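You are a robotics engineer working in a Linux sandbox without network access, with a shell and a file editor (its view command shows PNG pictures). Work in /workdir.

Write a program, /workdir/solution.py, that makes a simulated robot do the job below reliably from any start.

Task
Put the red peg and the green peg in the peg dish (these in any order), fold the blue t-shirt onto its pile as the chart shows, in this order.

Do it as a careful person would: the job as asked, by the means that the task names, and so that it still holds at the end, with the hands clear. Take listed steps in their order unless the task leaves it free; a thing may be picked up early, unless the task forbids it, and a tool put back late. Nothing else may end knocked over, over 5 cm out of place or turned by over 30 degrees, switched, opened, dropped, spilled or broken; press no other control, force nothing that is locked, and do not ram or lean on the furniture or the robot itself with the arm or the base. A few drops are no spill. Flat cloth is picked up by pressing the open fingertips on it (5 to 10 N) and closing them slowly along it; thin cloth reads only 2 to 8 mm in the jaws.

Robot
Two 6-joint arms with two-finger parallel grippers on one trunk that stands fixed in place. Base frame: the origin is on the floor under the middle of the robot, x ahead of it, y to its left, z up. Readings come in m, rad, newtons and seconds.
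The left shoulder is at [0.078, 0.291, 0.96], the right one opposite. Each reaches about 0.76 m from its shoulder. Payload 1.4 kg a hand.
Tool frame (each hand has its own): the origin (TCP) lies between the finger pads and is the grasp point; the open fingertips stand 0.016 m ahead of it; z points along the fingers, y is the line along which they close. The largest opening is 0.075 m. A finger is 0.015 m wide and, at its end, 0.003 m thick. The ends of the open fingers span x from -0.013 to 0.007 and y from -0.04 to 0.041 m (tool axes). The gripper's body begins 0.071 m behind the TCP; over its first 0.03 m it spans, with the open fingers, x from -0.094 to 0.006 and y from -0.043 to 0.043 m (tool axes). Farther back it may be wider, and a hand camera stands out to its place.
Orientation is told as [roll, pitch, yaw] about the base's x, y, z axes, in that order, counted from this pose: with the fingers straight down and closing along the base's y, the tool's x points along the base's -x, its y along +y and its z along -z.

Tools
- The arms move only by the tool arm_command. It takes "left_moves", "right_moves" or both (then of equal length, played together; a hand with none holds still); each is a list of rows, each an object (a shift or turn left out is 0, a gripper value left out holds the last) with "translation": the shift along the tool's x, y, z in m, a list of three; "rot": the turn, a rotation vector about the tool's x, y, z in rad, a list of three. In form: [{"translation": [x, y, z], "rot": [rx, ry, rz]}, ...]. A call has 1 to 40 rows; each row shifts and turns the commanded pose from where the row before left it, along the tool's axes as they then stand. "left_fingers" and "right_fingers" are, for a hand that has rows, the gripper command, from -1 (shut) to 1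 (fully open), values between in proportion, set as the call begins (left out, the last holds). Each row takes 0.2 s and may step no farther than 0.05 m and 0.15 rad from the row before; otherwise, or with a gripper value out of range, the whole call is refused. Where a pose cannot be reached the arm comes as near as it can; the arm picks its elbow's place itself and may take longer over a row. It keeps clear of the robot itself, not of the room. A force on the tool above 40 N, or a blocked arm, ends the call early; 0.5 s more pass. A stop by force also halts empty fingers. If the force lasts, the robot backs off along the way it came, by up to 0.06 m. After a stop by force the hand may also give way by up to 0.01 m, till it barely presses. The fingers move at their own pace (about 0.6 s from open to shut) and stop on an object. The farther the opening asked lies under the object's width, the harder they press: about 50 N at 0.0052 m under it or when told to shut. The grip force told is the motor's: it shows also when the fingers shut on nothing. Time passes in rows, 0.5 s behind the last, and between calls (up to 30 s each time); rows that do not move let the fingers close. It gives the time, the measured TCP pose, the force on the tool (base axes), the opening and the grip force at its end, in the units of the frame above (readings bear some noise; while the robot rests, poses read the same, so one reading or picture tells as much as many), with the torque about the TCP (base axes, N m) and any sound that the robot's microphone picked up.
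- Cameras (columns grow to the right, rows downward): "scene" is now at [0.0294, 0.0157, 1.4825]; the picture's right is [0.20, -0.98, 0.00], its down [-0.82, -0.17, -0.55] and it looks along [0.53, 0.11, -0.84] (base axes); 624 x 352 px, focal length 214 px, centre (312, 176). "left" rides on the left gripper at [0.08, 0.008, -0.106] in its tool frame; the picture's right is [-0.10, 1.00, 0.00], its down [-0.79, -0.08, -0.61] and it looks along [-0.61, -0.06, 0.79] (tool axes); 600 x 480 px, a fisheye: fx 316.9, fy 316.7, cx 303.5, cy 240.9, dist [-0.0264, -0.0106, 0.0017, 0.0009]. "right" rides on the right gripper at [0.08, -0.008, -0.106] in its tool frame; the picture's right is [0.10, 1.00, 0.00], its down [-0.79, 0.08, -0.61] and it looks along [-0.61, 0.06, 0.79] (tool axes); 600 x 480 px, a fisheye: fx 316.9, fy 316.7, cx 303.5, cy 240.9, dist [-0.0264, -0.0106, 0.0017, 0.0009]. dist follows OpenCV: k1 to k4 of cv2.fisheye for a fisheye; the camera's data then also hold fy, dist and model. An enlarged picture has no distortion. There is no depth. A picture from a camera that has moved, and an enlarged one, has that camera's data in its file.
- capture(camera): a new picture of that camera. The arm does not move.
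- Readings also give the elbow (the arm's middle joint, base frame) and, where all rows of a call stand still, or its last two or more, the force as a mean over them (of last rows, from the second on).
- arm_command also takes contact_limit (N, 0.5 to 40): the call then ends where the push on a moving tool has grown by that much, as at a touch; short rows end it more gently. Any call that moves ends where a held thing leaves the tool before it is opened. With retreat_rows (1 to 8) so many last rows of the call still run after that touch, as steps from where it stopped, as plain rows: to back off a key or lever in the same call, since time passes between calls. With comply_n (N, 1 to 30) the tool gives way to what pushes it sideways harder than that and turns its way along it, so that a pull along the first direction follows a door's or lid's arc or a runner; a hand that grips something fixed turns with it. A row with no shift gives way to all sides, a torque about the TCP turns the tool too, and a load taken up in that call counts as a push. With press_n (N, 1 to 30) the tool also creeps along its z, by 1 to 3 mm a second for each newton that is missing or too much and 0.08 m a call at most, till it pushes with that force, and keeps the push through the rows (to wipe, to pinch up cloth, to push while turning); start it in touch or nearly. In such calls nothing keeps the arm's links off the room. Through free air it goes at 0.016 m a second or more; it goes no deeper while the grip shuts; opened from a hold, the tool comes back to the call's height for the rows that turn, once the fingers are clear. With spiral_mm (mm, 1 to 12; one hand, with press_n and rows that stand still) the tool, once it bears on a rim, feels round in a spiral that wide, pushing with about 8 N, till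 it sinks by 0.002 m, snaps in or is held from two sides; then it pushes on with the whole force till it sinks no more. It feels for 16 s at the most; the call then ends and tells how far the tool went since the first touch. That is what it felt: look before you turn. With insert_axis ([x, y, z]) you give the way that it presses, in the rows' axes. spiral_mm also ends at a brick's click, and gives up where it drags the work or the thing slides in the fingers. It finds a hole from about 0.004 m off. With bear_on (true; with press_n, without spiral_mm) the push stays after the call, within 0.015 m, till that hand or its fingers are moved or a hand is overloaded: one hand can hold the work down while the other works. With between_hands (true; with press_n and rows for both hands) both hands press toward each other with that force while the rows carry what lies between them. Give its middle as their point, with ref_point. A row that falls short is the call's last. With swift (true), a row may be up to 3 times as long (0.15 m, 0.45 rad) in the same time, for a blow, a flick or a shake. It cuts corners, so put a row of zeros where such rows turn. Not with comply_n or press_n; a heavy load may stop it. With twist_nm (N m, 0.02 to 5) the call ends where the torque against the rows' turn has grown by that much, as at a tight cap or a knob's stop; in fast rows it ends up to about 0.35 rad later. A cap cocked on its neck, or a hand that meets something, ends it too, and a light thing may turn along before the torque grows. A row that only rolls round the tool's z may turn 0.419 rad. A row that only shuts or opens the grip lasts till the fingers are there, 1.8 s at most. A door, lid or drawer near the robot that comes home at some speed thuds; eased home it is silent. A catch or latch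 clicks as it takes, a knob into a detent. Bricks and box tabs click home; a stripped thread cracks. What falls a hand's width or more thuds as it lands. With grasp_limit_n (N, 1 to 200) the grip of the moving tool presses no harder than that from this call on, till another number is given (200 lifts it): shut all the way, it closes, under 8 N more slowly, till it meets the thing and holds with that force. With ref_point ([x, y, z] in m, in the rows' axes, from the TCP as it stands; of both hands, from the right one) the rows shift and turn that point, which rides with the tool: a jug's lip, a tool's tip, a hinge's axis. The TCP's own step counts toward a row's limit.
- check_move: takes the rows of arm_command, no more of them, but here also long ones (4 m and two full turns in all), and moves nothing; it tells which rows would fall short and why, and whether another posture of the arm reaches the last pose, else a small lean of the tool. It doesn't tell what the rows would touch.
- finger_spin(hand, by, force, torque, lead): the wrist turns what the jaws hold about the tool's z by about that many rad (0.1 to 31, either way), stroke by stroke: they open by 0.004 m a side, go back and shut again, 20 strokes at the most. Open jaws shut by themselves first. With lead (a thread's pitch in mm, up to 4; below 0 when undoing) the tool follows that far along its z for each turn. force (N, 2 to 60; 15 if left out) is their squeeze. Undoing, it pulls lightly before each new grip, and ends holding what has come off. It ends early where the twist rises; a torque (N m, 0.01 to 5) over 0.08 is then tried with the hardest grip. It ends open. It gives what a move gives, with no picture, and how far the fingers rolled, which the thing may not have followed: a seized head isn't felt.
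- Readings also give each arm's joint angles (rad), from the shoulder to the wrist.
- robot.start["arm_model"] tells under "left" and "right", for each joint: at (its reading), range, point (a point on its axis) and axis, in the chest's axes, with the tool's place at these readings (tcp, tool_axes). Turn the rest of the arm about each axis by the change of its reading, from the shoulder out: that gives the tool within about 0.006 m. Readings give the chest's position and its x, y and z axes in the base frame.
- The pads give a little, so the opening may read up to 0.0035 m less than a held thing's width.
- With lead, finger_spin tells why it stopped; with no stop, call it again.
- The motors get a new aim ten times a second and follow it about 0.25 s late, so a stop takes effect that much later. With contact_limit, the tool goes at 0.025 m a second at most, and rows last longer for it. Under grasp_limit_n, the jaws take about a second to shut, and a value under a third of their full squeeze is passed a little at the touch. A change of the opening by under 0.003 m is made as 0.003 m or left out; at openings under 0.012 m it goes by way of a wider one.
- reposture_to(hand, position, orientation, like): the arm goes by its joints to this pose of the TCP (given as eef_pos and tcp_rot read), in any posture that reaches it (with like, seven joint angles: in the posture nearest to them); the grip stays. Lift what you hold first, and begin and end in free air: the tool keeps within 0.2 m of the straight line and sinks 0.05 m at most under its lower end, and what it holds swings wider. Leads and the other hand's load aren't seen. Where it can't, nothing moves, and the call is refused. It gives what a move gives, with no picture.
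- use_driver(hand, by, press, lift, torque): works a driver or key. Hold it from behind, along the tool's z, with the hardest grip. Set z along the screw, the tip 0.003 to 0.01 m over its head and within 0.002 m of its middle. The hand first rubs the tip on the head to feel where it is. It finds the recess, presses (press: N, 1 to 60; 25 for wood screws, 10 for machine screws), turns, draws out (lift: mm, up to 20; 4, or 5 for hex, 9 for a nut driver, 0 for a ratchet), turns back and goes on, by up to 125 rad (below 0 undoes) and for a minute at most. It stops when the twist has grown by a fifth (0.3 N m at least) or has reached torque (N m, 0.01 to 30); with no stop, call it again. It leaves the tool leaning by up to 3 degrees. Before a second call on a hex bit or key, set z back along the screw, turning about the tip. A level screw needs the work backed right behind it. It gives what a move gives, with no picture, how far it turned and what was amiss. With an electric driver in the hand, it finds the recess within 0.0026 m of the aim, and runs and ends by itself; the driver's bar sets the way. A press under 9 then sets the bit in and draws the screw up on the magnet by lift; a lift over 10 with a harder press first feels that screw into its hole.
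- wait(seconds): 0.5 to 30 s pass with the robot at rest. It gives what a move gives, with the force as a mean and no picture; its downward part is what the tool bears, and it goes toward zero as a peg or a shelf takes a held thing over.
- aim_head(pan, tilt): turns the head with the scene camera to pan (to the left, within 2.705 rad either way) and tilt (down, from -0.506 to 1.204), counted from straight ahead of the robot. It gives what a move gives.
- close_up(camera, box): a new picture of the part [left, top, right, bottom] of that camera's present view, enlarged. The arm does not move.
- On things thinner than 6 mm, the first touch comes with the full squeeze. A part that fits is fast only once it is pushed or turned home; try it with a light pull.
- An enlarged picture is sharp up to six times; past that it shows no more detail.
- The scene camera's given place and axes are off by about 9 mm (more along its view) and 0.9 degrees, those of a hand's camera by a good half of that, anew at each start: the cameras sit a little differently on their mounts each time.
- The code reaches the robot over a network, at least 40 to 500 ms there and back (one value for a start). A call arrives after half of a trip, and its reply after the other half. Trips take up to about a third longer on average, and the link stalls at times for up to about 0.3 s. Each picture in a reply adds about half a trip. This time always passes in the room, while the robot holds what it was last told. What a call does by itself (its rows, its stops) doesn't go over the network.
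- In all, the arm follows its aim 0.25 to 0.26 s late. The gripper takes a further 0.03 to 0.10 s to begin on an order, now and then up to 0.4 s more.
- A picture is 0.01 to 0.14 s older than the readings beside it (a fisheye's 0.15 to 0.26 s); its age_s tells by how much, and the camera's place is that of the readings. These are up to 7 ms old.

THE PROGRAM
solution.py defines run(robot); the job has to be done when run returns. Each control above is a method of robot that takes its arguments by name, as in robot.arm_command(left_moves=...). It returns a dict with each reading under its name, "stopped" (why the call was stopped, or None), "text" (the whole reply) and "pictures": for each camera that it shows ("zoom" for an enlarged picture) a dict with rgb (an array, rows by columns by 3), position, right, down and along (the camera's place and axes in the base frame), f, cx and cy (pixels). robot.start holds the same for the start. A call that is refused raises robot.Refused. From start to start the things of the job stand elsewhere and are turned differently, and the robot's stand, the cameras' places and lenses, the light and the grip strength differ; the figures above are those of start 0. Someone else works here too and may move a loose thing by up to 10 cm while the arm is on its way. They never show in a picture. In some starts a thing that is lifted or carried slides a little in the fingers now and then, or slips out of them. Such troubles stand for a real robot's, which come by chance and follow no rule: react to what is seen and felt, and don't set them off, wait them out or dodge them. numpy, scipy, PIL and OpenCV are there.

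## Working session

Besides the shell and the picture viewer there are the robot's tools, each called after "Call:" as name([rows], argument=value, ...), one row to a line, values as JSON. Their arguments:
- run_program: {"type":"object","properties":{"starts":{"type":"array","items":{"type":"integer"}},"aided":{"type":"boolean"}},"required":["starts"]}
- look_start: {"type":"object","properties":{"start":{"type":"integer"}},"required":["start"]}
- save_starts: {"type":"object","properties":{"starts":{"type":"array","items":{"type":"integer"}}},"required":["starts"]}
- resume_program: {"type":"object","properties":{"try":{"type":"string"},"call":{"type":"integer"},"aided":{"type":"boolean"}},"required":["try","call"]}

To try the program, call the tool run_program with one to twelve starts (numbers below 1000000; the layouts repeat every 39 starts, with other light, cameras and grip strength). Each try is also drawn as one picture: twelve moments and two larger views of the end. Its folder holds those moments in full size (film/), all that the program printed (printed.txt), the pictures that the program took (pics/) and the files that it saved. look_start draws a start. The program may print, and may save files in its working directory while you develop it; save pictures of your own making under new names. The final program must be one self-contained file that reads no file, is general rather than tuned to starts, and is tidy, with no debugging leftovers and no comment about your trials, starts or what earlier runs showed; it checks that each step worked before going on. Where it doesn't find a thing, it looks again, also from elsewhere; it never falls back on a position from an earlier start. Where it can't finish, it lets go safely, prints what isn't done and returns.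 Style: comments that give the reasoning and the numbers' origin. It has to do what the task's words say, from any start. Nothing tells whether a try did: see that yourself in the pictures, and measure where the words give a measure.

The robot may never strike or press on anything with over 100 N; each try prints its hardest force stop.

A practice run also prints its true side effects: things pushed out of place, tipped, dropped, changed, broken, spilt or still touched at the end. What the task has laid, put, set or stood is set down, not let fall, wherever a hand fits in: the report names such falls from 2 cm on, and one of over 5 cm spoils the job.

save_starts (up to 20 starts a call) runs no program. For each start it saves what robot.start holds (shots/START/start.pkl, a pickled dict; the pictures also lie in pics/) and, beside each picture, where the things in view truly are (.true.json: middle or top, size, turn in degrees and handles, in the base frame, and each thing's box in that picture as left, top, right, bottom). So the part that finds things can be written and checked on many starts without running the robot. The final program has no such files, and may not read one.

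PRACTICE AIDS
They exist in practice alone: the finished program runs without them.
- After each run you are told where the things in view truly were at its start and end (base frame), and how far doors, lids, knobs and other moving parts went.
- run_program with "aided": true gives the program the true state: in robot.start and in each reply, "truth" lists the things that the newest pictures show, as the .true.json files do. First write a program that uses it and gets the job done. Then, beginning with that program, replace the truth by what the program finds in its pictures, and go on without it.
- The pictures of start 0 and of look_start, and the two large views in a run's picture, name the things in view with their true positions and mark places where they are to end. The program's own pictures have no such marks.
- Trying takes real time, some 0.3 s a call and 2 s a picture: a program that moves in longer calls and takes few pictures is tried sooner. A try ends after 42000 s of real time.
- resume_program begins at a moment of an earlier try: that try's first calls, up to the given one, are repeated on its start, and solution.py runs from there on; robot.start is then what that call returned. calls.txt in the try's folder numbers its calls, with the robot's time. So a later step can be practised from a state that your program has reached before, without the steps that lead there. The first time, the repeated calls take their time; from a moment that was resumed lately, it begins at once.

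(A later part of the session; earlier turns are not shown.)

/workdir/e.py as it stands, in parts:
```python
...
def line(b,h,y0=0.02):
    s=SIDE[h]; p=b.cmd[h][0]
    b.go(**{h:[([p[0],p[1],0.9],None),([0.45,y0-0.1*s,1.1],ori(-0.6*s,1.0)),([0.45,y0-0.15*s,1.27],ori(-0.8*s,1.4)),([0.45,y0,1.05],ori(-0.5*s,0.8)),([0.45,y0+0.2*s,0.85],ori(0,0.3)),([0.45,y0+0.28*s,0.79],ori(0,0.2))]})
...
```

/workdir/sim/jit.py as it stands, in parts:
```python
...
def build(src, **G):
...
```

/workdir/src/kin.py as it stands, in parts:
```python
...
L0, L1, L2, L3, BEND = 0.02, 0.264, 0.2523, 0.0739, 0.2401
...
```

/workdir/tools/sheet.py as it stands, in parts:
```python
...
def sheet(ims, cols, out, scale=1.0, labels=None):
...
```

View /workdir/view/a.png

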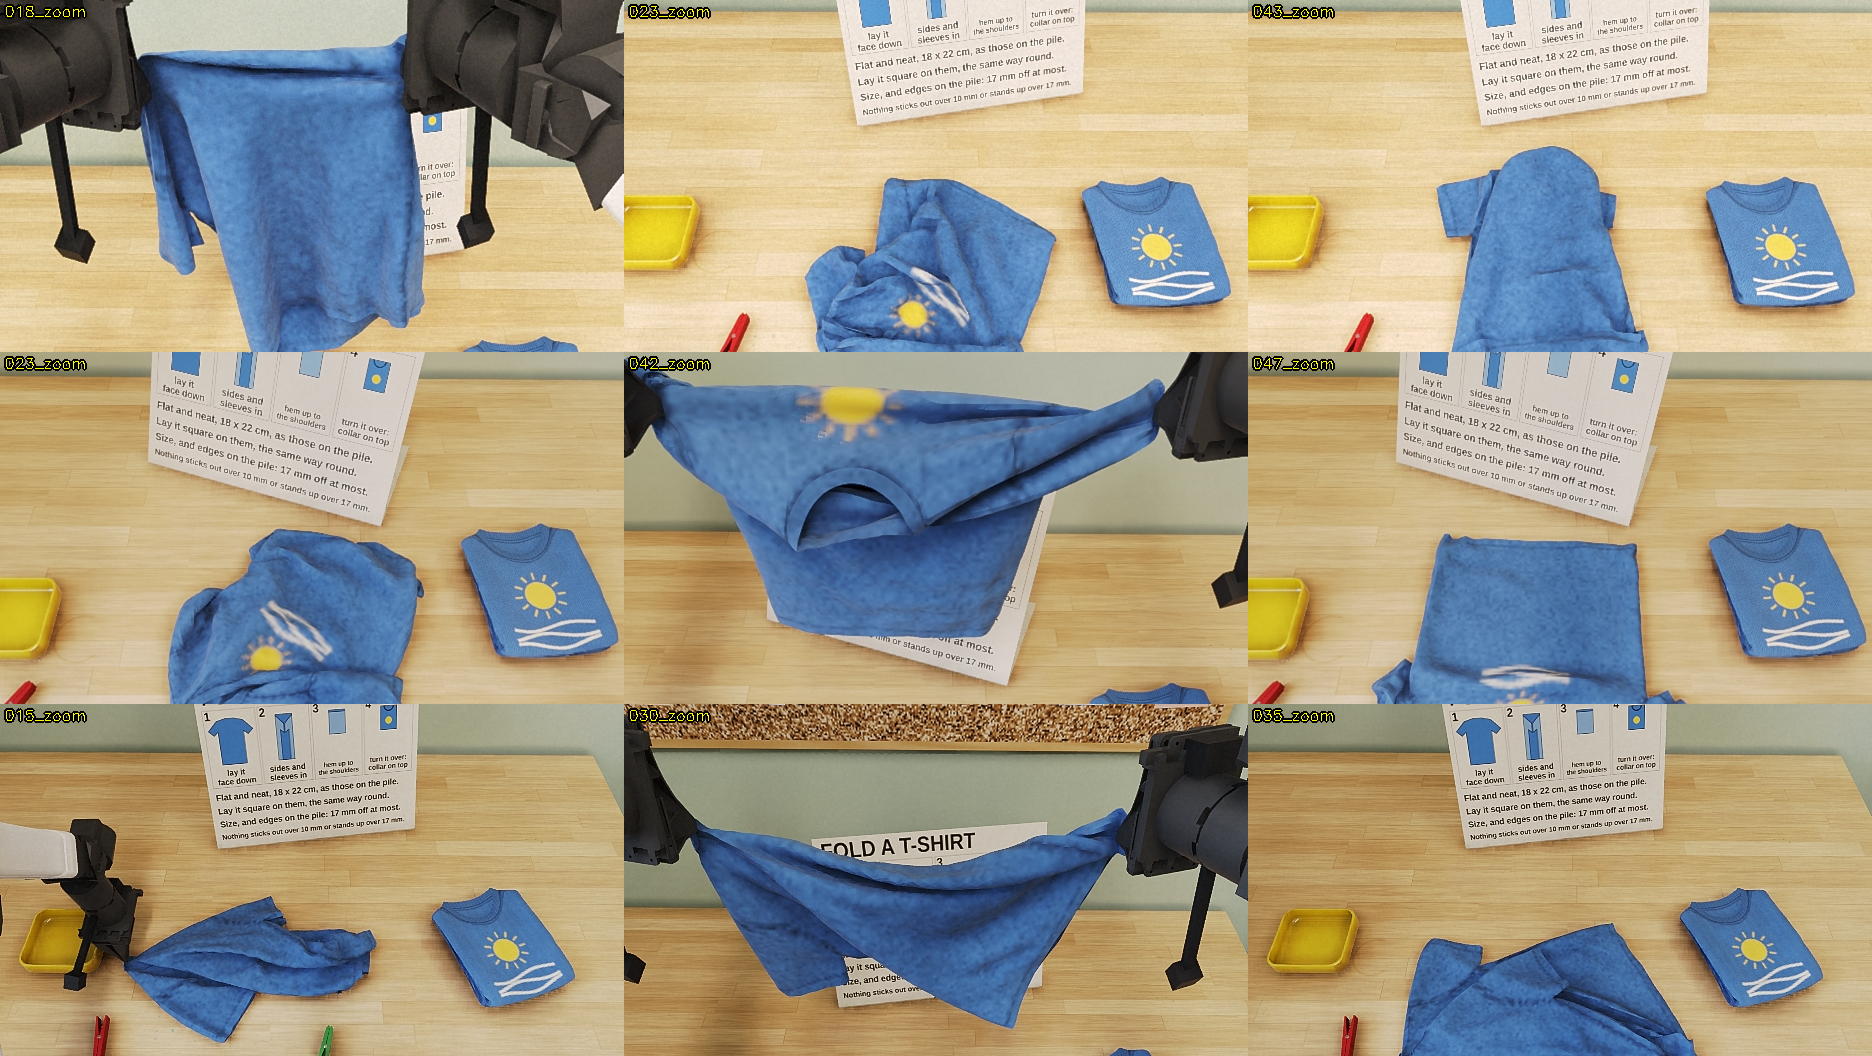

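```bash
cd /workdir/sim; cat > kern.src <<'EOF'
def _len(a: vec) -> float:
    return sqrt(dot(a, a))
def _clamp(a: float, lo: float, hi: float) -> float:
    return min(max(a, lo), hi)
def _bary(p: vec, a: vec, b: vec, c: vec) -> vec:
    ab = b - a; ac = c - a; ap = p - a
    d1 = dot(ab, ap); d2 = dot(ac, ap)
    if d1 <= 0 and d2 <= 0: return vec(1, 0, 0, 0)
    bp = p - b; d3 = dot(ab, bp); d4 = dot(ac, bp)
    if d3 >= 0 and d4 <= d3: return vec(0, 1, 0, 0)
    vc = d1 * d4 - d3 * d2
    if vc <= 0 and d1 >= 0 and d3 <= 0:
        v = d1 / (d1 - d3)
        return vec(1 - v, v, 0, 0)
    cp = p - c; d5 = dot(ab, cp); d6 = dot(ac, cp)
    if d6 >= 0 and d5 <= d6: return vec(0, 0, 1, 0)
    vb = d5 * d2 - d1 * d6
    if vb <= 0 and d2 >= 0 and d6 <= 0:
        v = d2 / (d2 - d6)
        return vec(1 - v, 0, v, 0)
    va = d3 * d6 - d5 * d4
    if va <= 0 and d4 - d3 >= 0 and d5 - d6 >= 0:
        v = (d4 - d3) / (d4 - d3 + d5 - d6)
        return vec(0, 1 - v, v, 0)
    k = 1 / (va + vb + vc + 1e-30)
    return vec(va * k, vb * k, vc * k, 1)
def _cell(i: int, j: int, k: int) -> int:
    return (i * 1 + j * 67 + k * 2531) & 16383
def grid(n: int, p: V, cs: float, start: I, order: I):
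    for c in range(16386): start[c] = 0
    for i in range(n):
        q = p[i] / cs + 200
        start[_cell(int(q.x), int(q.y), int(q.z)) + 2] += 1
    for c in range(2, 16386): start[c] += start[c - 1]
    for i in range(n):
        q = p[i] / cs + 200
        c = _cell(int(q.x), int(q.y), int(q.z)) + 1
        order[start[c]] = i; start[c] += 1
def _sep(a: vec, b: vec) -> float:
    d = a - b
    return dot(d, d)
def detect(n: int, x: V, v: V, nt: int, T: I, ne: int, E: I, th: float, dt: float, start: I, order: I, mid: V, ci: I, cw: V, cn: V, cap: int) -> int:
    m = 0; cs = 0.02
    grid(n, x, cs, start, order)
    for t in range(nt):
        a = T[3*t]; b = T[3*t+1]; c = T[3*t+2]
        xa = x[a]; xb = x[b]; xc = x[c]
        N = cross(xb - xa, xc - xa); N = N / (_len(N) + 1e-12)
        vt = (v[a] + v[b] + v[c]) * 0.3333
        lo = min(min(xa, xb), xc) - 0.005; hi = max(max(xa, xb), xc) + 0.005
        l = lo / cs + 200; h = hi / cs + 200
        for k in range(int(l.z), int(h.z) + 1):
          for j in range(int(l.y), int(h.y) + 1):
            for i in range(int(l.x), int(h.x) + 1):
              cc = _cell(i, j, k)
              for u in range(start[cc], start[cc+1]):
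                p = order[u]; xp = x[p]
                if _sep(min(max(xp, lo), hi), xp) > 0 or p == a or p == b or p == c: continue
                mar = th + 0.0008 + _len(v[p] - vt) * dt
                if abs(dot(xp - xa, N)) > mar: continue
                w = _bary(xp, xa, xb, xc)
                d = xp - xa * w.x - xb * w.y - xc * w.z; L = _len(d)
                if L > mar or m >= cap or L < 1e-7: continue
                ci[4*m] = p; ci[4*m+1] = a; ci[4*m+2] = b; ci[4*m+3] = c
                cw[m] = vec(1, -w.x, -w.y, -w.z); cn[m] = d / L; m += 1
    for e in range(ne): mid[e] = (x[E[2*e]] + x[E[2*e+1]]) * 0.5
    R = HMESH * 1.05; cs = R
    grid(ne, mid, cs, start, order)
    for e in range(ne):
        a = E[2*e]; b = E[2*e+1]; xa = x[a]; d1 = x[b] - xa; A = dot(d1, d1); me = mid[e]; q = me / cs + 200
        for k in range(int(q.z) - 1, int(q.z) + 2):
          for j in range(int(q.y) - 1, int(q.y) + 2):
            cc = _cell(int(q.x) - 1, j, k)
            for u in range(start[cc], start[min(cc + 3, 16384)]):
                f = order[u]
                if f <= e or _sep(mid[f], me) > R * R: continue
                c = E[2*f]; g = E[2*f+1]
                d2 = x[g] - x[c]; r = xa - x[c]
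                Bb = dot(d1, d2); Cc = dot(d2, d2); D = dot(d1, r); Ee = dot(d2, r); den = A * Cc - Bb * Bb
                s = Bb * Ee - Cc * D; tt = A * Ee - Bb * D
                if s <= 0.02 * den or s >= 0.98 * den or tt <= 0.02 * den or tt >= 0.98 * den or den < 0.01 * A * Cc or a == c or a == g or b == c or b == g: continue
                s = s / den; tt = tt / den
                d = r + d1 * s - d2 * tt; L = _len(d)
                if L > th + 0.0008 + _len(v[a] + v[b] - v[c] - v[g]) * 0.5 * dt or m >= cap or L < 1e-7: continue
                ci[4*m] = a; ci[4*m+1] = b; ci[4*m+2] = c; ci[4*m+3] = g
                cw[m] = vec(1 - s, s, tt - 1, -tt); cn[m] = d / L; m += 1
    return m
def forces(n: int, x: V, v: V, acc: V, nh: int, H: I, rest: F, kb: float, yld: float, damp: float, nt: int, T: I, air: float, mass: float):
    for i in range(n): acc[i] = vec(0, 0, -9.81 * mass)
    for h in range(nh):
        a = H[4*h]; b = H[4*h+1]; c = H[4*h+2]; d = H[4*h+3]
        e = x[b] - x[a]; p = x[c] - x[a]; q = x[d] - x[a]
        n1 = cross(e, p); n2 = cross(q, e); ee = dot(e, e); L = sqrt(ee)
        th = atan2(dot(cross(n1, n2), e) / L, dot(n1, n2))
        lim = 0.15 * HMESH * HMESH * HMESH * HMESH
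        g1 = n1 * (-L / max(dot(n1, n1), lim)); g2 = n2 * (-L / max(dot(n2, n2), lim))
        s = dot(p, e) / ee; t = dot(q, e) / ee
        ga = g1 * (s - 1) + g2 * (t - 1); gb = g1 * (-s) - g2 * t
        r = _clamp(rest[h], th - 0.15, th + 0.15); rest[h] = r
        M = -kb * (th + yld * (th - r) / 0.15) - damp * (dot(ga, v[a]) + dot(gb, v[b]) + dot(g1, v[c]) + dot(g2, v[d]))
        acc[a] += ga * M; acc[b] += gb * M; acc[c] += g1 * M; acc[d] += g2 * M
    for k in range(nt):
        a = T[3*k]; b = T[3*k+1]; c = T[3*k+2]
        N = cross(x[b] - x[a], x[c] - x[a]); A = _len(N) + 1e-12; N = N / A
        u = dot(v[a] + v[b] + v[c], N) / 3
        f = N * (-air * A / 6 * u * (0.6 + abs(u)))
        acc[a] += f; acc[b] += f; acc[c] += f
    for i in range(n): acc[i] = acc[i] / mass
def substeps(ns: int, dt: float, n: int, x: V, v: V, xo: V, acc: V, ne: int, E: I, L0: F, al: float, m: int, ci: I, cw: V, cn: V, th: float, mu: float,
             na: int, ai: I, aw: V, a0: V, a1: V, nb: int, box: V, push: V, mut: float):
    for it in range(ns):
        for i in range(n):
            xo[i] = x[i]; x[i] += (v[i] + acc[i] * dt) * dt
        for e in range(ne):
            a = E[2*e]; b = E[2*e+1]; d = x[b] - x[a]
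            d = d * ((1 - L0[e] / (_len(d) + 1e-9)) * al)
            x[a] += d; x[b] -= d
        f = (it + 1.0) / ns
        for k in range(na):
            a = ai[3*k]; b = ai[3*k+1]; c = ai[3*k+2]; w = aw[k]
            d = (a0[k] * (1 - f) + a1[k] * f - x[a] * w.x - x[b] * w.y - x[c] * w.z) * (w.w / dot(w, w))
            x[a] += d * w.x; x[b] += d * w.y; x[c] += d * w.z
        for k in range(m):
            a = ci[4*k]; b = ci[4*k+1]; c = ci[4*k+2]; g = ci[4*k+3]; w = cw[k]; N = cn[k]
            d = x[a] * w.x + x[b] * w.y + x[c] * w.z + x[g] * w.w
            pen = th - dot(d, N)
            if pen <= 0: continue
            d = d - (xo[a] * w.x + xo[b] * w.y + xo[c] * w.z + xo[g] * w.w)
            dn = dot(d, N)
            pen = min(pen, max(-dn, 0.0) + 0.1 * pen + 0.00002)
            d = d - N * dn
            d = (N * pen - d * min(1.0, mu * pen / (_len(d) + 1e-12))) / (dot(w, w) + w.w * w.w)
            x[a] += d * w.x; x[b] += d * w.y; x[c] += d * w.z; x[g] += d * w.w
        for k in range(nb):
            C = box[3*k]; S = box[3*k+1]; U = box[3*k+2]; W = vec(-U.y, U.x, 0)
            for i in range(n):
                r = x[i] - C
                if r.z > S.z + C.w: continue
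                q = vec(dot(r, U), dot(r, W), r.z)
                d = q - min(max(q, -S), S); L = _len(d)
                if L >= C.w: continue
                if L < 1e-6:
                    N = vec(0, 0, 1); pen = 0.0002
                else:
                    N = (U * d.x + W * d.y + vec(0, 0, d.z)) / L; pen = min(C.w - L, 0.001)
                d = x[i] - xo[i]; d = d - N * dot(d, N)
                d = N * pen - d * min(1.0, mut * pen / (_len(d) + 1e-12))
                x[i] += d; push[k] -= d
        for i in range(n):
            u = (x[i] - xo[i]) / dt
            v[i] = u * min(0.9995, 3.0 / (_len(u) + 1e-9))
def raster(nt: int, T: I, s: V, col: V, W: int, Hh: int, zb: F, out: V, idb: I, base: int):
    for t in range(nt):
        ia = T[3*t]; ib = T[3*t+1]; ic = T[3*t+2]; a = s[ia]; b = s[ib]; c = s[ic]
        lo = min(min(a, b), c); hi = max(max(a, b), c)
        if lo.z < 0.005 or hi.x < 0 or hi.y < 0 or lo.x > W or lo.y > Hh: continue
        A = (b.x - a.x) * (c.y - a.y) - (b.y - a.y) * (c.x - a.x)
        if abs(A) < 1e-9: continue
        for y in range(int(max(lo.y, 0.0)), int(min(hi.y + 1, float(Hh)))):
            for x in range(int(max(lo.x, 0.0)), int(min(hi.x + 1, float(W)))):
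                wb = ((x - a.x) * (c.y - a.y) - (y - a.y) * (c.x - a.x)) / A
                wc = ((b.x - a.x) * (y - a.y) - (b.y - a.y) * (x - a.x)) / A
                wa = 1 - wb - wc
                if wa < -1e-4 or wb < -1e-4 or wc < -1e-4: continue
                wa = wa / a.z; wb = wb / b.z; wc = wc / c.z; z = 1 / (wa + wb + wc)
                k = y * W + x
                if z < zb[k]:
                    zb[k] = z; out[k] = (col[ia] * wa + col[ib] * wb + col[ic] * wc) * z; idb[k] = base + (1 if A > 0 else 0)
EOF
cat > cloth.py <<'EOF'
import numpy as np, cv2, os, sys
from scipy.spatial import Delaunay
sys.path.insert(0, os.path.dirname(__file__)); import jit
HM = 0.0135
K = jit.build(open(os.path.dirname(os.path.abspath(__file__)) + '/kern.src').read(), HMESH=HM)
PAT = dict(H=(0.155, 0.0), A=(0.155, 0.28), L=(0.18, 0.262), S=(0.225, 0.345), P=(0.14, 0.40), N=(0.055, 0.43))
def seg(P):
    out = []
    for a, b in zip(P[:-1], P[1:]):
        a, b = np.array(a), np.array(b); n = max(1, round(np.linalg.norm(b - a) / HM)); out += [a + (b - a) * k / n for k in range(n)]
    return out + [np.array(P[-1])]
def mesh():
    p = PAT; mir = lambda L: [q * [-1, 1] for q in L]
    s1, s2 = seg([p['H'], p['A'], p['L']]), seg([p['S'], p['P'], p['N']])
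    seam = s1 + s2 + mir(s1) + mir(s2); UV = list(seam); T = []; lay = []; side = [0] * len(seam); H = []
    for k, dip in enumerate((0.05, 0.018)):
        a = np.linspace(0, np.pi, 13 if k == 0 else 10)[1:-1]
        neck = list(np.stack([p['N'][0] * np.cos(a), p['N'][1] - dip * np.sin(a)], 1)); cuff = seg([p['L'], p['S']])[1:-1]; hem = seg([np.array(p['H']) * [-1, 1], p['H']])[1:-1]
        ring = np.array(s1 + cuff + s2 + neck + mir(s1 + cuff + s2)[::-1] + hem); r = (ring * 1000).astype('f')
        g = np.array([((i + 0.5 * (j % 2)) * HM, j * HM * 0.866) for i in range(-60, 60) for j in range(-60, 60)]); an = (0.0, np.pi / 2)[k]
        g = g @ np.array([[np.cos(an), np.sin(an)], [-np.sin(an), np.cos(an)]]) + [0, 0.2]
        g = [q for q in g if cv2.pointPolygonTest(r, tuple(q * 1000), True) > HM * 550]
        own = cuff + mir(cuff) + neck + hem + g; ids = np.r_[np.arange(len(seam)), len(UV) + np.arange(len(own))]; UV += own; side += [1 - 2 * k] * len(own)
        for it in range(6):
            Q = np.array(UV)[ids]; t = Delaunay(Q).simplices
            ar = (lambda u, w: u[:, 0] * w[:, 1] - u[:, 1] * w[:, 0])(Q[t[:, 1]] - Q[t[:, 0]], Q[t[:, 2]] - Q[t[:, 0]])
            t = t[np.array([cv2.pointPolygonTest(r, tuple(Q[u].mean(0) * 1000), True) > 0.5 for u in t]) & (abs(ar) > 1e-6)]
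            if it < 5:
                S = np.zeros_like(Q); c = np.zeros(len(Q))
                for j in range(3): np.add.at(S, t[:, j], Q[t].mean(1)); np.add.at(c, t[:, j], 1)
                for j in range(len(Q) - len(g), len(Q)): UV[ids[j]] = S[j] / c[j]
        t = ids[t]; t = t if k == 0 else t[:, ::-1]; T += list(t); lay += [k] * len(t); D = {}
        for u in t:
            for j in range(3): D[u[j], u[(j + 1) % 3]] = u[(j + 2) % 3]
        H += [(a, b, c, D[b, a]) for (a, b), c in D.items() if a < b and (b, a) in D]
    T = np.array(T, 'i'); E = np.unique(np.sort(np.r_[T[:, :2], T[:, 1:], T[:, ::2]], 1), axis=0)
    E = E[np.random.default_rng(0).permutation(len(E))]
    return np.array(UV), T, np.ascontiguousarray(E, 'i'), np.array(H, 'i'), np.array(side), np.array(lay)
UV, T, E, H, SIDE, LAY = mesh()
KEY = {k + s: int(np.argmin(np.linalg.norm(UV - np.array(q) * [m, 1], axis=1))) for k, q in PAT.items() for s, m in (('1', -1), ('2', 1))}
def v4(a): a = np.atleast_2d(a); o = np.zeros((len(a), 4), 'f'); o[:, :a.shape[1]] = a; return o
class Cloth:
    th = 0.0016; mu = 0.5; mut = 0.5; Lb = 0.013; yld = 0.35; air = 0.7; ks = 150.0; rho = 0.16
    def __init__(s, **kw):
        s.__dict__.update(kw); n = s.n = len(UV)
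        s.x = v4(np.c_[UV, SIDE * s.th * 0.55]); s.v = np.zeros_like(s.x); s.xo = s.v.copy(); s.acc = s.v.copy()
        s.L0 = np.linalg.norm(UV[E[:, 0]] - UV[E[:, 1]], axis=1).astype('f'); s.rest = np.zeros(len(H), 'f')
        s.mass = s.rho * HM * HM * 0.866; s.cap = 120000
        s.start = np.zeros(16390, 'i'); s.order = np.zeros(len(E), 'i'); s.mid = np.zeros((len(E), 4), 'f')
        s.ci = np.zeros(4 * s.cap, 'i'); s.cw = np.zeros((s.cap, 4), 'f'); s.cn = s.cw.copy(); s.boxes([((0.5, 0, 0.72), (3, 3, 0.04), 0)]); s.grips = {}
    def boxes(s, B):
        r = 0.006
        s.box = np.array([q for c, z, a in B for q in ([*c, r + 0.001], [*(np.array(z) / 2 - r), 0], [np.cos(a), np.sin(a), 0, 0])], 'f'); s.push = np.zeros((len(B), 4), 'f')
    def place(s, xy, ang, down=True, z=0.7425):
        m = -1 if down else 1; c, n = np.cos(ang - np.pi / 2), np.sin(ang - np.pi / 2)
        s.x[:, :2] = (UV * [m, 1] - [0, 0.215]) @ np.array([[c, n], [-n, c]]) + xy; s.x[:, 2] = z + m * SIDE * s.th * 0.55; s.v[:] = 0; s.rest[:] = 0
    def hits(s, xy):
        """(triangle, weights, z) of every layer over a point of the table, lowest first."""
        X = s.x[T][:, :, :3].astype(float); a, b, c = X[:, 0], X[:, 1], X[:, 2]; cr = lambda u, w: u[:, 0] * w[:, 1] - u[:, 1] * w[:, 0]
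        A = cr(b - a, c - a); A = np.where(abs(A) < 1e-9, 1e-9, A); p = xy[:2] - a[:, :2]; wb = cr(p, c - a) / A; wc = cr(b - a, p) / A; wa = 1 - wb - wc
        return sorted([(k, np.array([wa[k], wb[k], wc[k]]), wa[k] * a[k, 2] + wb[k] * b[k, 2] + wc[k] * c[k, 2]) for k in np.flatnonzero((wa >= 0) & (wb >= 0) & (wc >= 0))], key=lambda h: h[2])
    def step(s, ai=None, aw=None, a0=None, a1=None):
        """10 ms"""
        if ai is None: ai = np.zeros(3, 'i'); aw = a0 = a1 = np.zeros((0, 4), 'f')
        s.m = K.detect(s.n, s.x, s.v, len(T), T, len(E), E, s.th, 0.012, s.start, s.order, s.mid, s.ci, s.cw, s.cn, s.cap)
        kb = s.rho * 9.81 * s.Lb**3 * 1.155; dt = 0.01 / 12; al = 1 / (2 + s.mass / (s.ks * dt * dt))
        for k in range(3):
            K.forces(s.n, s.x, s.v, s.acc, len(H), H, s.rest, kb, s.yld, kb * 0.003, len(T), T, s.air, s.mass)
            K.substeps(4, dt, s.n, s.x, s.v, s.xo, s.acc, len(E), E, s.L0, al, s.m, s.ci, s.cw, s.cn, s.th, s.mu, len(aw), ai, aw, a0 + (a1 - a0) * np.float32(k / 3), a0 + (a1 - a0) * np.float32((k + 1) / 3), len(s.box) // 3, s.box, s.push, s.mut)
    def settle(s, t):
        for _ in range(round(t * 100)): s.step()
    def carry(s, ids, way, times):
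        """simple test drive: vertices ids follow the waypoints"""
        ai = np.repeat(np.array(ids, 'i'), 3); aw = v4([[1, 0, 0, 1]] * len(ids)); p = s.x[ids].copy()
        for q, t in zip(way, times):
            q = v4(q); n = round(t * 100)
            for k in range(n): s.step(ai, aw, p + (q - p) * np.float32(k / n), p + (q - p) * np.float32((k + 1) / n))
            p = q
EOF
cat > draw.py <<'EOF'
import numpy as np, cv2, sys
sys.path.insert(0, '/workdir/src')
from cloth import *
import cloth
def proj(c, P):
    d = P - c['position']; x, y, z = d @ c['right'], d @ c['down'], d @ c['along']
    if c.get('model') == 'fisheye':
        r = np.hypot(x, y) + 1e-12; t = np.arctan2(r, z); k = c['dist']; td = t * (1 + k[0] * t**2 + k[1] * t**4 + k[2] * t**6 + k[3] * t**8)
        return v4(np.c_[c['cx'] + c['f'] * td * x / r, c['cy'] + c['fy'] * td * y / r, np.where(t < 1.5, np.linalg.norm(d, axis=1), -1)])
    zz = np.maximum(z, 1e-3)
    return v4(np.c_[c['cx'] + c['f'] * x / zz, c['cy'] + c['f'] * y / zz, z])
def texture():
    t = np.zeros((2, 460, 500, 3), np.uint8); t[:] = (62, 112, 178); px = lambda x, y: (int(250 + x * 1000), int(y * 1000))
    cv2.circle(t[0], px(0, 0.33), 22, (235, 205, 70), -1)
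    for a in np.arange(12) * np.pi / 6: cv2.line(t[0], px(.028 * np.cos(a), .33 + .028 * np.sin(a)), px(.04 * np.cos(a), .33 + .04 * np.sin(a)), (225, 200, 90), 2)
    for k in range(3):
        x = np.linspace(-.07, .07, 30); cv2.polylines(t[0], [np.array([px(u, .232 + .016 * k + .008 * np.sin(u * 50 + 2 * k)) for u in x])], False, (215, 215, 220), 5)
    for k, dip in enumerate((50, 18)):
        cv2.line(t[k], px(-.2, .016), px(.2, .016), (50, 92, 150), 2); cv2.ellipse(t[k], px(0, .43), (61, dip + 6), 0, 0, 360, (50, 92, 152), 13)
    return t
TEX = texture(); LIGHT = np.array([-0.3, 0.25, 0.92])
class Canvas:
    def __init__(s, c, W, H):
        s.c, s.W, s.H = c, W, H; s.z = np.full(W * H, 9, 'f'); s.o = np.zeros((W * H, 4), 'f'); s.id = np.zeros(W * H, 'i')
    def add(s, P, Tr, col, base=2): K.raster(len(Tr), np.ascontiguousarray(Tr, 'i'), proj(s.c, P), v4(col), s.W, s.H, s.z, s.o, s.id, base)
    def cloth(s, X):
        X = X[:, :3].astype(float)
        for k in (0, 1):
            t = T[LAY == k]; n = np.cross(X[t[:, 1]] - X[t[:, 0]], X[t[:, 2]] - X[t[:, 0]]); N = np.zeros_like(X)
            for j in range(3): np.add.at(N, t[:, j], n)
            N /= np.linalg.norm(N, axis=1, keepdims=True) + 1e-12; N *= np.sign(np.sum(N * (s.c['position'] - X), 1))[:, None]
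            s.add(X, t, np.c_[UV, 0.55 + 0.5 * np.clip(N @ LIGHT, -0.3, 1)], 10 + 2 * k)
    def box(s, c, size, R, col, step=0.03, base=2):
        for k in range(3):
            i, j = (k + 1) % 3, (k + 2) % 3; a, b = (np.linspace(-size[u] / 2, size[u] / 2, int(size[u] / step) + 2) for u in (i, j)); A, B = (g.ravel() for g in np.meshgrid(a, b, indexing='ij'))
            ix = np.arange(len(A)).reshape(len(a), len(b)); q = ix[:-1, :-1].ravel(); m = len(b); Tr = np.r_[np.c_[q, q + 1, q + m], np.c_[q + 1, q + m + 1, q + m]]
            for g in (-1, 1):
                o = c + R[:, k] * g * size[k] / 2
                if (s.c['position'] - o) @ R[:, k] * g <= 0: continue
                P = o + A[:, None] * R[:, i] + B[:, None] * R[:, j]; sh = 0.62 + 0.4 * max(LIGHT @ R[:, k] * g, -0.2)
                if base == 10: s.add(P, Tr, np.c_[-(P - c) @ R[:, 0], 0.32 + (P - c) @ R[:, 1], np.full(len(P), sh)], 10)
                else: s.add(P, Tr, np.tile(np.array(col) * sh, (len(P), 1)))
    def image(s):
        o = s.o[:, :3].copy(); o[s.id == 0] = (150, 145, 130); m = s.id >= 10; u = s.o[m]
        o[m] = TEX[(s.id[m] - 10) // 2, np.clip(u[:, 1] * 1000, 0, 459).astype(int), np.clip(250 + u[:, 0] * 1000, 0, 499).astype(int)] * u[:, 2:3]
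        z = s.z.reshape(s.H, s.W); r = s.c['f'] / 200; ao = np.clip((z - cv2.erode(z, np.ones((3, 3)))) * 60 - 0.15, 0, 1) ; ao = cv2.GaussianBlur(ao, (0, 0), max(0.7, r * 0.4))
        return np.clip(o.reshape(s.H, s.W, 3) * (1 - 0.8 * ao[..., None]), 0, 255).astype(np.uint8)
def look(pos, at, f, W, H):
    a = np.array(at, float) - pos; a /= np.linalg.norm(a); r = np.cross(a, [0.01, 0, 1.0]); r /= np.linalg.norm(r)
    return dict(position=np.array(pos, float), along=a, right=r, down=np.cross(a, r), f=f, cx=W / 2, cy=H / 2)
def quick(cl, pos=(0.03, 0, 1.48), at=(0.45, 0, 0.8), f=420, W=360, H=300):
    c = Canvas(look(pos, at, f, W, H), W, H)
    for k in range(len(cl.box) // 3):
        C, S, U = cl.box[3 * k:3 * k + 3, :3]; c.box(C.astype(float), np.minimum(2 * (S + 0.006), 1.5), np.array([U, [-U[1], U[0], 0], [0, 0, 1]]).T, (222, 186, 130) if k == 0 else (140, 150, 140), 0.1)
    c.cloth(cl.x); return c.image()[..., ::-1]
EOF
cat > t1.py <<'EOF'
import time, sys; sys.path.insert(0,'/workdir/tools')
from draw import *; from sheet import sheet
print(len(UV),len(T),len(E),len(H))
c=Cloth(); c.place((0.45,0),0.0); t=time.time(); c.settle(0.5); print(time.time()-t,c.m,abs(c.v).max()); I=[quick(c)]
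i=int(np.argmin(np.linalg.norm(UV-[0.03,0.2],axis=1)+(SIDE!=-1)))
t=time.time(); c.carry([i],[[.45,0,1.1],[.45,0,1.1]],[1.5,.5]); I.append(quick(c)); c.carry([i],[[.45,0,.79]],[1.0]); c.settle(0.7); I.append(quick(c)); print(time.time()-t,c.m,abs(c.v).max(),c.x[:,2].max())
k=[KEY['H1']]; c.carry(k,[[.45,0,1.3],[.45,0,1.3]],[2.5,.5]); I.append(quick(c,at=(.45,0,1),f=330)); c.carry(k,[[.45,.3,.78]],[2.5]); I.append(quick(c))
k=[KEY['H1'],KEY['S2']]; c.carry(k,[[[.45,.2,1.0],[.45,-.2,1.0]],[[.5,.26,1.2],[.5,-.26,1.2]],[[.5,.26,1.2],[.5,-.26,1.2]]],[1.5,1,.5]); I.append(quick(c,at=(.45,0,1),f=330))
c.carry(k,[[[.6,.26,1.05],[.6,-.26,1.05]],[[.3,.26,.76],[.3,-.26,.76]]],[1,1.8]); c.settle(.4); I.append(quick(c))
k=[KEY['S1'],KEY['S2']]; c.carry(k,[[[.45,.15,1.0],[.45,-.15,1.0]],[[.5,.23,1.2],[.5,-.23,1.2]],[[.5,.23,1.2],[.5,-.23,1.2]]],[1.5,1,.5]); I.append(quick(c,at=(.45,0,1),f=330))
c.carry(k,[[[.65,.23,1.1],[.65,-.23,1.1]],[[.28,.23,.76],[.28,-.23,.76]]],[1,1.8]); c.settle(.4); I.append(quick(c))
k=[KEY['H1'],KEY['H2']]; c.carry(k,[[[.5,.15,1.0],[.5,-.15,1.0]],[[.5,.155,1.25],[.5,-.155,1.25]],[[.5,.155,1.25],[.5,-.155,1.25]]],[1.5,1,.5]); I.append(quick(c,at=(.45,0,1),f=330))
c.carry(k,[[[.68,.155,1.2],[.68,-.155,1.2]],[[.25,.155,.76],[.25,-.155,.76]]],[1,2.2]); c.settle(.4); I.append(quick(c)); print(time.time()-t)
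sheet(I,4,'/workdir/view/a.png')
EOF
python3 t1.py
```

```text
1737 3383 5122 4953
0.2915475368499756 8284 0.08857588
2.2990825176239014 2020 0.12253353 0.86548364
16.507906436920166
```

View /workdir/view/a.png

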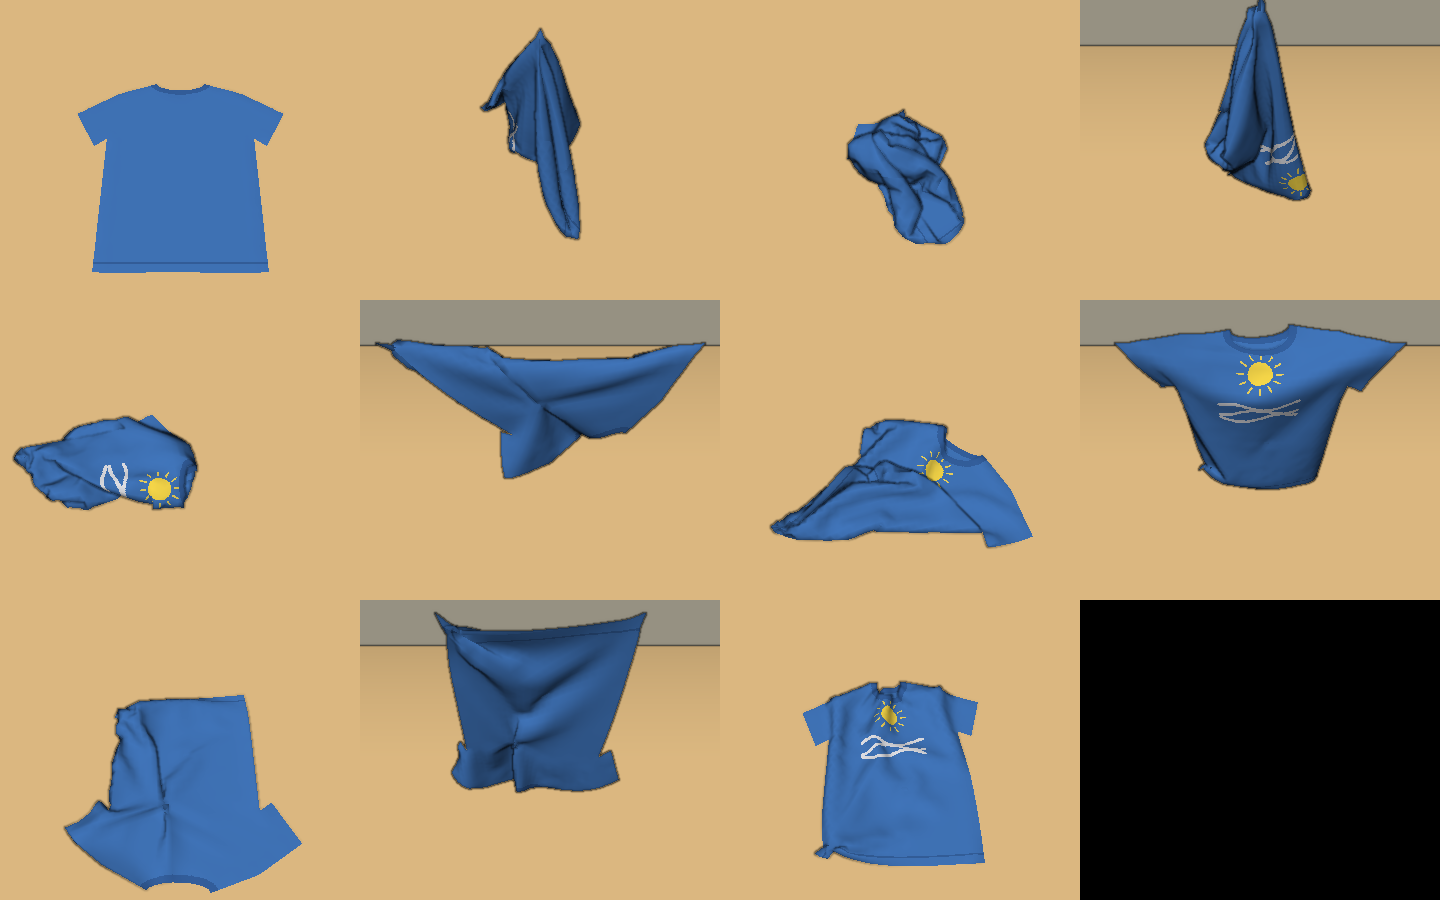

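```bash
cd /workdir/sim; cat >> kern.src <<'EOF'
def tangles(n: int, x: V, nt: int, T: I, E: I, EO: I, start: I, order: I, mid: V, mark: I, G: V) -> int:
    cnt = 0; R = HMESH * 1.05
    for i in range(n):
        mark[i] = 0; G[i] = vec(0)
    for t in range(nt):
        a = T[3*t]; b = T[3*t+1]; c = T[3*t+2]; xa = x[a]; ab = x[b] - xa; ac = x[c] - xa
        N = cross(ab, ac); A = _len(N) + 1e-12; N = N / A; me = xa + (ab + ac) / 3; q = me / R + 200
        for k in range(int(q.z) - 1, int(q.z) + 2):
          for j in range(int(q.y) - 1, int(q.y) + 2):
            cc = _cell(int(q.x) - 1, j, k)
            for u in range(start[cc], start[min(cc + 3, 16384)]):
                e = order[u]; p = E[2*e]; r = E[2*e+1]
                d0 = dot(x[p] - xa, N); d1 = dot(x[r] - xa, N)
                if d0 * d1 >= 0 or p == a or p == b or p == c or r == a or r == b or r == c: continue
                s = d0 / (d0 - d1); ev = x[r] - x[p]; h = x[p] + ev * s - xa
                wb = dot(cross(h, ac), N) / A; wc = dot(cross(ab, h), N) / A
                if wb < 0 or wc < 0 or wb + wc > 1: continue
                cnt += 1; mark[a] = 1; mark[b] = 1; mark[c] = 1; mark[p] = 1; mark[r] = 1
                g = vec(0)
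                for z in range(2):
                    o = EO[2*e+z]
                    if o < 0: continue
                    M = cross(ev, x[o] - x[p]); Rr = cross(N, M); Rr = Rr / (_len(Rr) + 1e-12)
                    if dot(Rr, cross(M, ev)) < 0: Rr = -Rr
                    g += Rr - N * (dot(ev, Rr) / (d1 - d0))
                g = g / sqrt(dot(g, g) + 0.3)
                G[p] += g * (1 - s); G[r] += g * s; G[a] -= g * (1 - wb - wc); G[b] -= g * wb; G[c] -= g * wc
    return cnt
def drop(m: int, ci: I, cw: V, cn: V, mark: I) -> int:
    o = 0
    for k in range(m):
        a = mark[ci[4*k]]; b = mark[ci[4*k+1]]; c = mark[ci[4*k+2]]; d = mark[ci[4*k+3]]
        if cw[k].y > 0: bad = a + b > 0 and c + d > 0
        else: bad = a > 0 and b + c + d > 0
        if bad: continue
        for j in range(4): ci[4*o+j] = ci[4*k+j]
        cw[o] = cw[k]; cn[o] = cn[k]; o += 1
    return o
EOF
python3 - <<'EOF'
s=open('cloth.py').read()
s=s.replace("KEY = {","""EO = np.full((len(E), 2), -1, 'i'); _ix = {tuple(e): k for k, e in enumerate(E)}
for _t in T:
    for _j in range(3): _k = _ix[tuple(sorted((_t[_j], _t[(_j + 1) % 3])))]; EO[_k, int(EO[_k, 0] >= 0)] = _t[(_j + 2) % 3]
KEY = {""")
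s=s.replace("s.grips = {}","s.grips = {}; s.tick = s.cnt = 0; s.mark = np.zeros(n, 'i'); s.G = s.v.copy()")
s=s.replace("        kb = s.rho","""        s.tick += 1
        if s.cnt or s.tick % 6 == 0: s.cnt = K.tangles(s.n, s.x, len(T), T, E, EO, s.start, s.order, s.mid, s.mark, s.G)
        if s.cnt: s.m = K.drop(s.m, s.ci, s.cw, s.cn, s.mark)
        kb = s.rho""")
s=s.replace("            K.substeps(","            if s.cnt: s.acc += s.G * s.icm\n            K.substeps(")
s=s.replace("th = 0.0016;","icm = 25.0; th = 0.0016;")
open('cloth.py','w').write(s)
s=open('t1.py').read().replace("I.append(quick(c))","I.append(quick(c)); print('tangles',c.cnt)")
open('t1.py','w').write(s)
EOF
python3 t1.py
```

```text
1737 3383 5122 4953
0.2970752716064453 8284 0.08857588
tangles 0
tangles 618
3.047656536102295 1572 0.58407176 0.85283905
tangles 2983
tangles 1460
tangles 568
tangles 382
27.609490156173706
```

View /workdir/view/a.png

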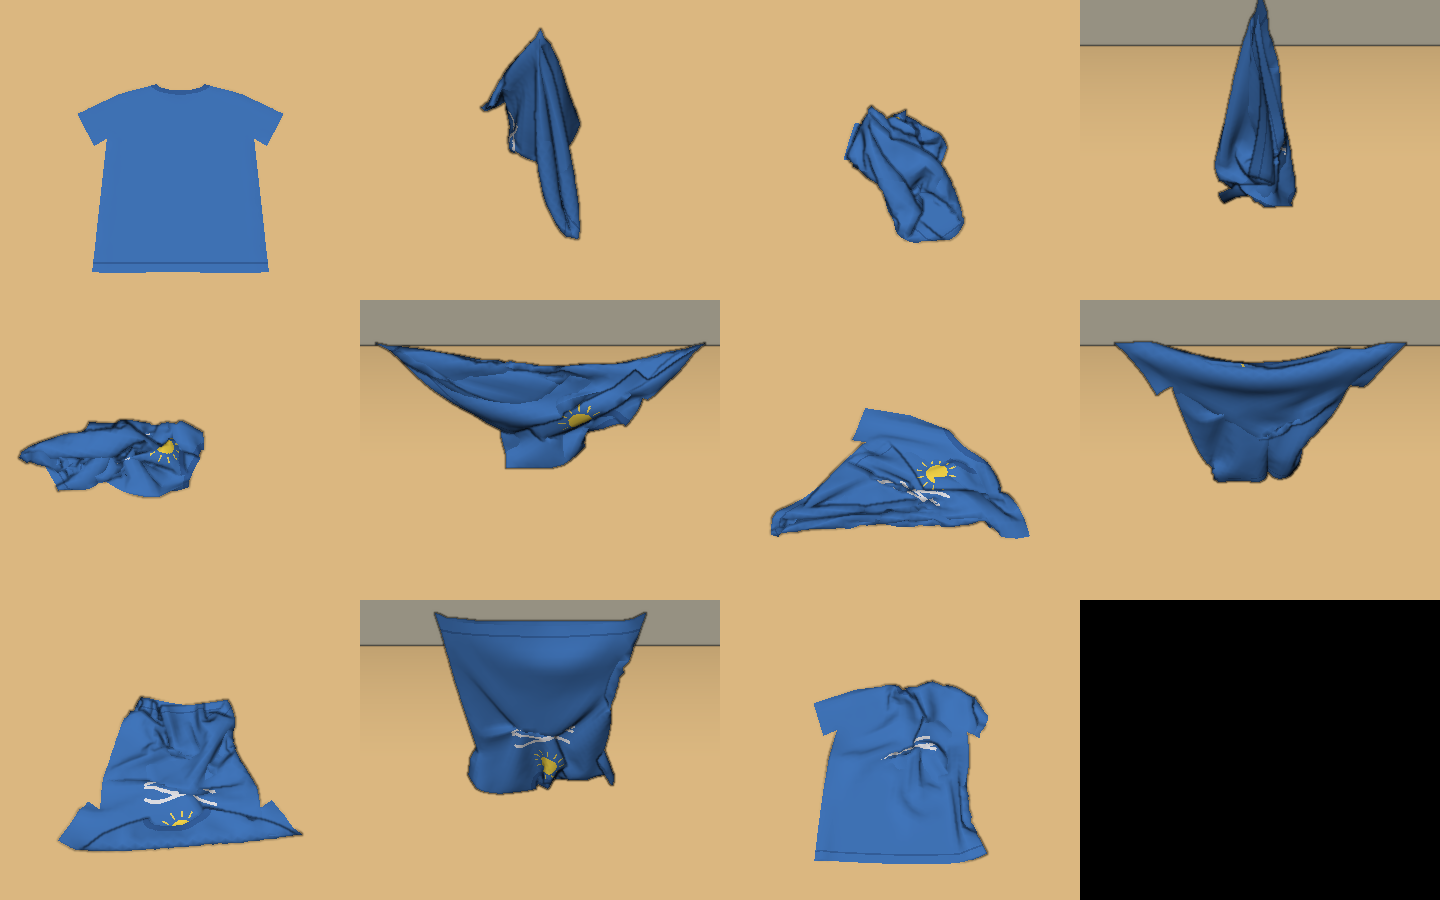

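```bash
cd /workdir/sim; python3 - <<'EOF'
s=open('kern.src').read()
s=s.replace("pen = min(pen, max(-dn, 0.0) + 0.1 * pen + 0.00002)","pen = min(pen, max(-dn, 0.0) + 0.1 * pen + max(pen - 0.3 * th, 0.0) * 0.6 + 0.00001)")
# second pass over the deep ones
s=s.replace("""        for i in range(n):
            u = (x[i] - xo[i]) / dt""","""        for z in range(2):
          for u2 in range(nd):
            k = deep[u2]
            a = ci[4*k]; b = ci[4*k+1]; c = ci[4*k+2]; g = ci[4*k+3]; w = cw[k]; N = cn[k]
            pen = 0.7 * th - dot(x[a] * w.x + x[b] * w.y + x[c] * w.z + x[g] * w.w, N)
            if pen <= 0: continue
            d = N * (min(pen, 0.0005) / (dot(w, w) + w.w * w.w))
            x[a] += d * w.x; x[b] += d * w.y; x[c] += d * w.z; x[g] += d * w.w
        for i in range(n):
            u = (x[i] - xo[i]) / dt""")
s=s.replace("            if pen <= 0: continue\n            d = d - (xo","            if pen <= 0: continue\n            if pen > 0.15 * th:\n                deep[nd] = k; nd += 1\n            d = d - (xo")
s=s.replace("        f = (it + 1.0) / ns","        f = (it + 1.0) / ns; nd = 0").replace("mut: float):","mut: float, deep: I):")
s+='''
def sides(m: int, ci: I, cw: V, cn: V, x: V, uv: V, vn: V, hk: I, hv: V, tick: int, th: float) -> int:
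    flips = 0
    for k in range(m):
        a = ci[4*k]; b = ci[4*k+1]; c = ci[4*k+2]; g = ci[4*k+3]; w = cw[k]; N = cn[k]
        key = ((a * 2053 + b) * 2063 + c) * 2069 + g; h = ((key * 1640531527) >> 13) & 524287
        ee = w.y > 0
        if ee or (w.y < 0 and w.z < 0 and w.w < 0):
            ua = uv[a] * w.x + (uv[b] * w.y if ee else vec(0)); ub = ua - (uv[a] * w.x + uv[b] * w.y + uv[c] * w.z + uv[g] * w.w)
            na = vn[a] * w.x + (vn[b] * w.y if ee else vec(0)); nb = na - (vn[a] * w.x + vn[b] * w.y + vn[c] * w.z + vn[g] * w.w)
            du = ua - ub; o = hv[h]
            if ua.z * ub.z < -0.3 and du.x * du.x + du.y * du.y < 0.0005 and dot(na, nb) < -0.6 and abs(dot(na, N)) > 0.7:
                if dot(na, N) < 0:
                    N = -N; flips += 1
            elif hk[h] == key and o.w == tick - 1 and dot(o, N) < -0.6:
                N = -N; flips += 1
        cn[k] = N; hk[h] = key; hv[h] = vec(N.x, N.y, N.z, tick)
    return flips
def normals(n: int, x: V, nt: int, T: I, vn: V):
    for i in range(n): vn[i] = vec(0)
    for t in range(nt):
        a = T[3*t]; b = T[3*t+1]; c = T[3*t+2]; N = cross(x[b] - x[a], x[c] - x[a])
        vn[a] += N; vn[b] += N; vn[c] += N
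    for i in range(n): vn[i] = vn[i] / (_len(vn[i]) + 1e-12)
'''
open('kern.src','w').write(s)
s=open('cloth.py').read()
s=s.replace("s.push, s.mut)","s.push, s.mut, s.deep)").replace("s.grips = {};","s.grips = {}; s.deep = np.zeros(s.cap, 'i'); s.uv = v4(np.c_[UV, SIDE]); s.vn = s.v.copy(); s.hk = np.zeros(1 << 19, 'i'); s.hv = np.zeros((1 << 19, 4), 'f');")
s=s.replace("        if s.cnt: s.m = K.drop(s.m, s.ci, s.cw, s.cn, s.mark)\n","        K.normals(s.n, s.x, len(T), T, s.vn); s.flips = K.sides(s.m, s.ci, s.cw, s.cn, s.x, s.uv, s.vn, s.hk, s.hv, s.tick, s.th)\n")
s=s.replace("th = 0.0016","th = 0.0018")
open('cloth.py','w').write(s)
EOF
python3 t1.py
```

```text
1737 3383 5122 4953
0.32849693298339844 8492 0.12246204
tangles 0
tangles 35
2.9137120246887207 1536 0.18187007 0.8633678
tangles 62
tangles 124
tangles 148
tangles 261
24.63349485397339
```

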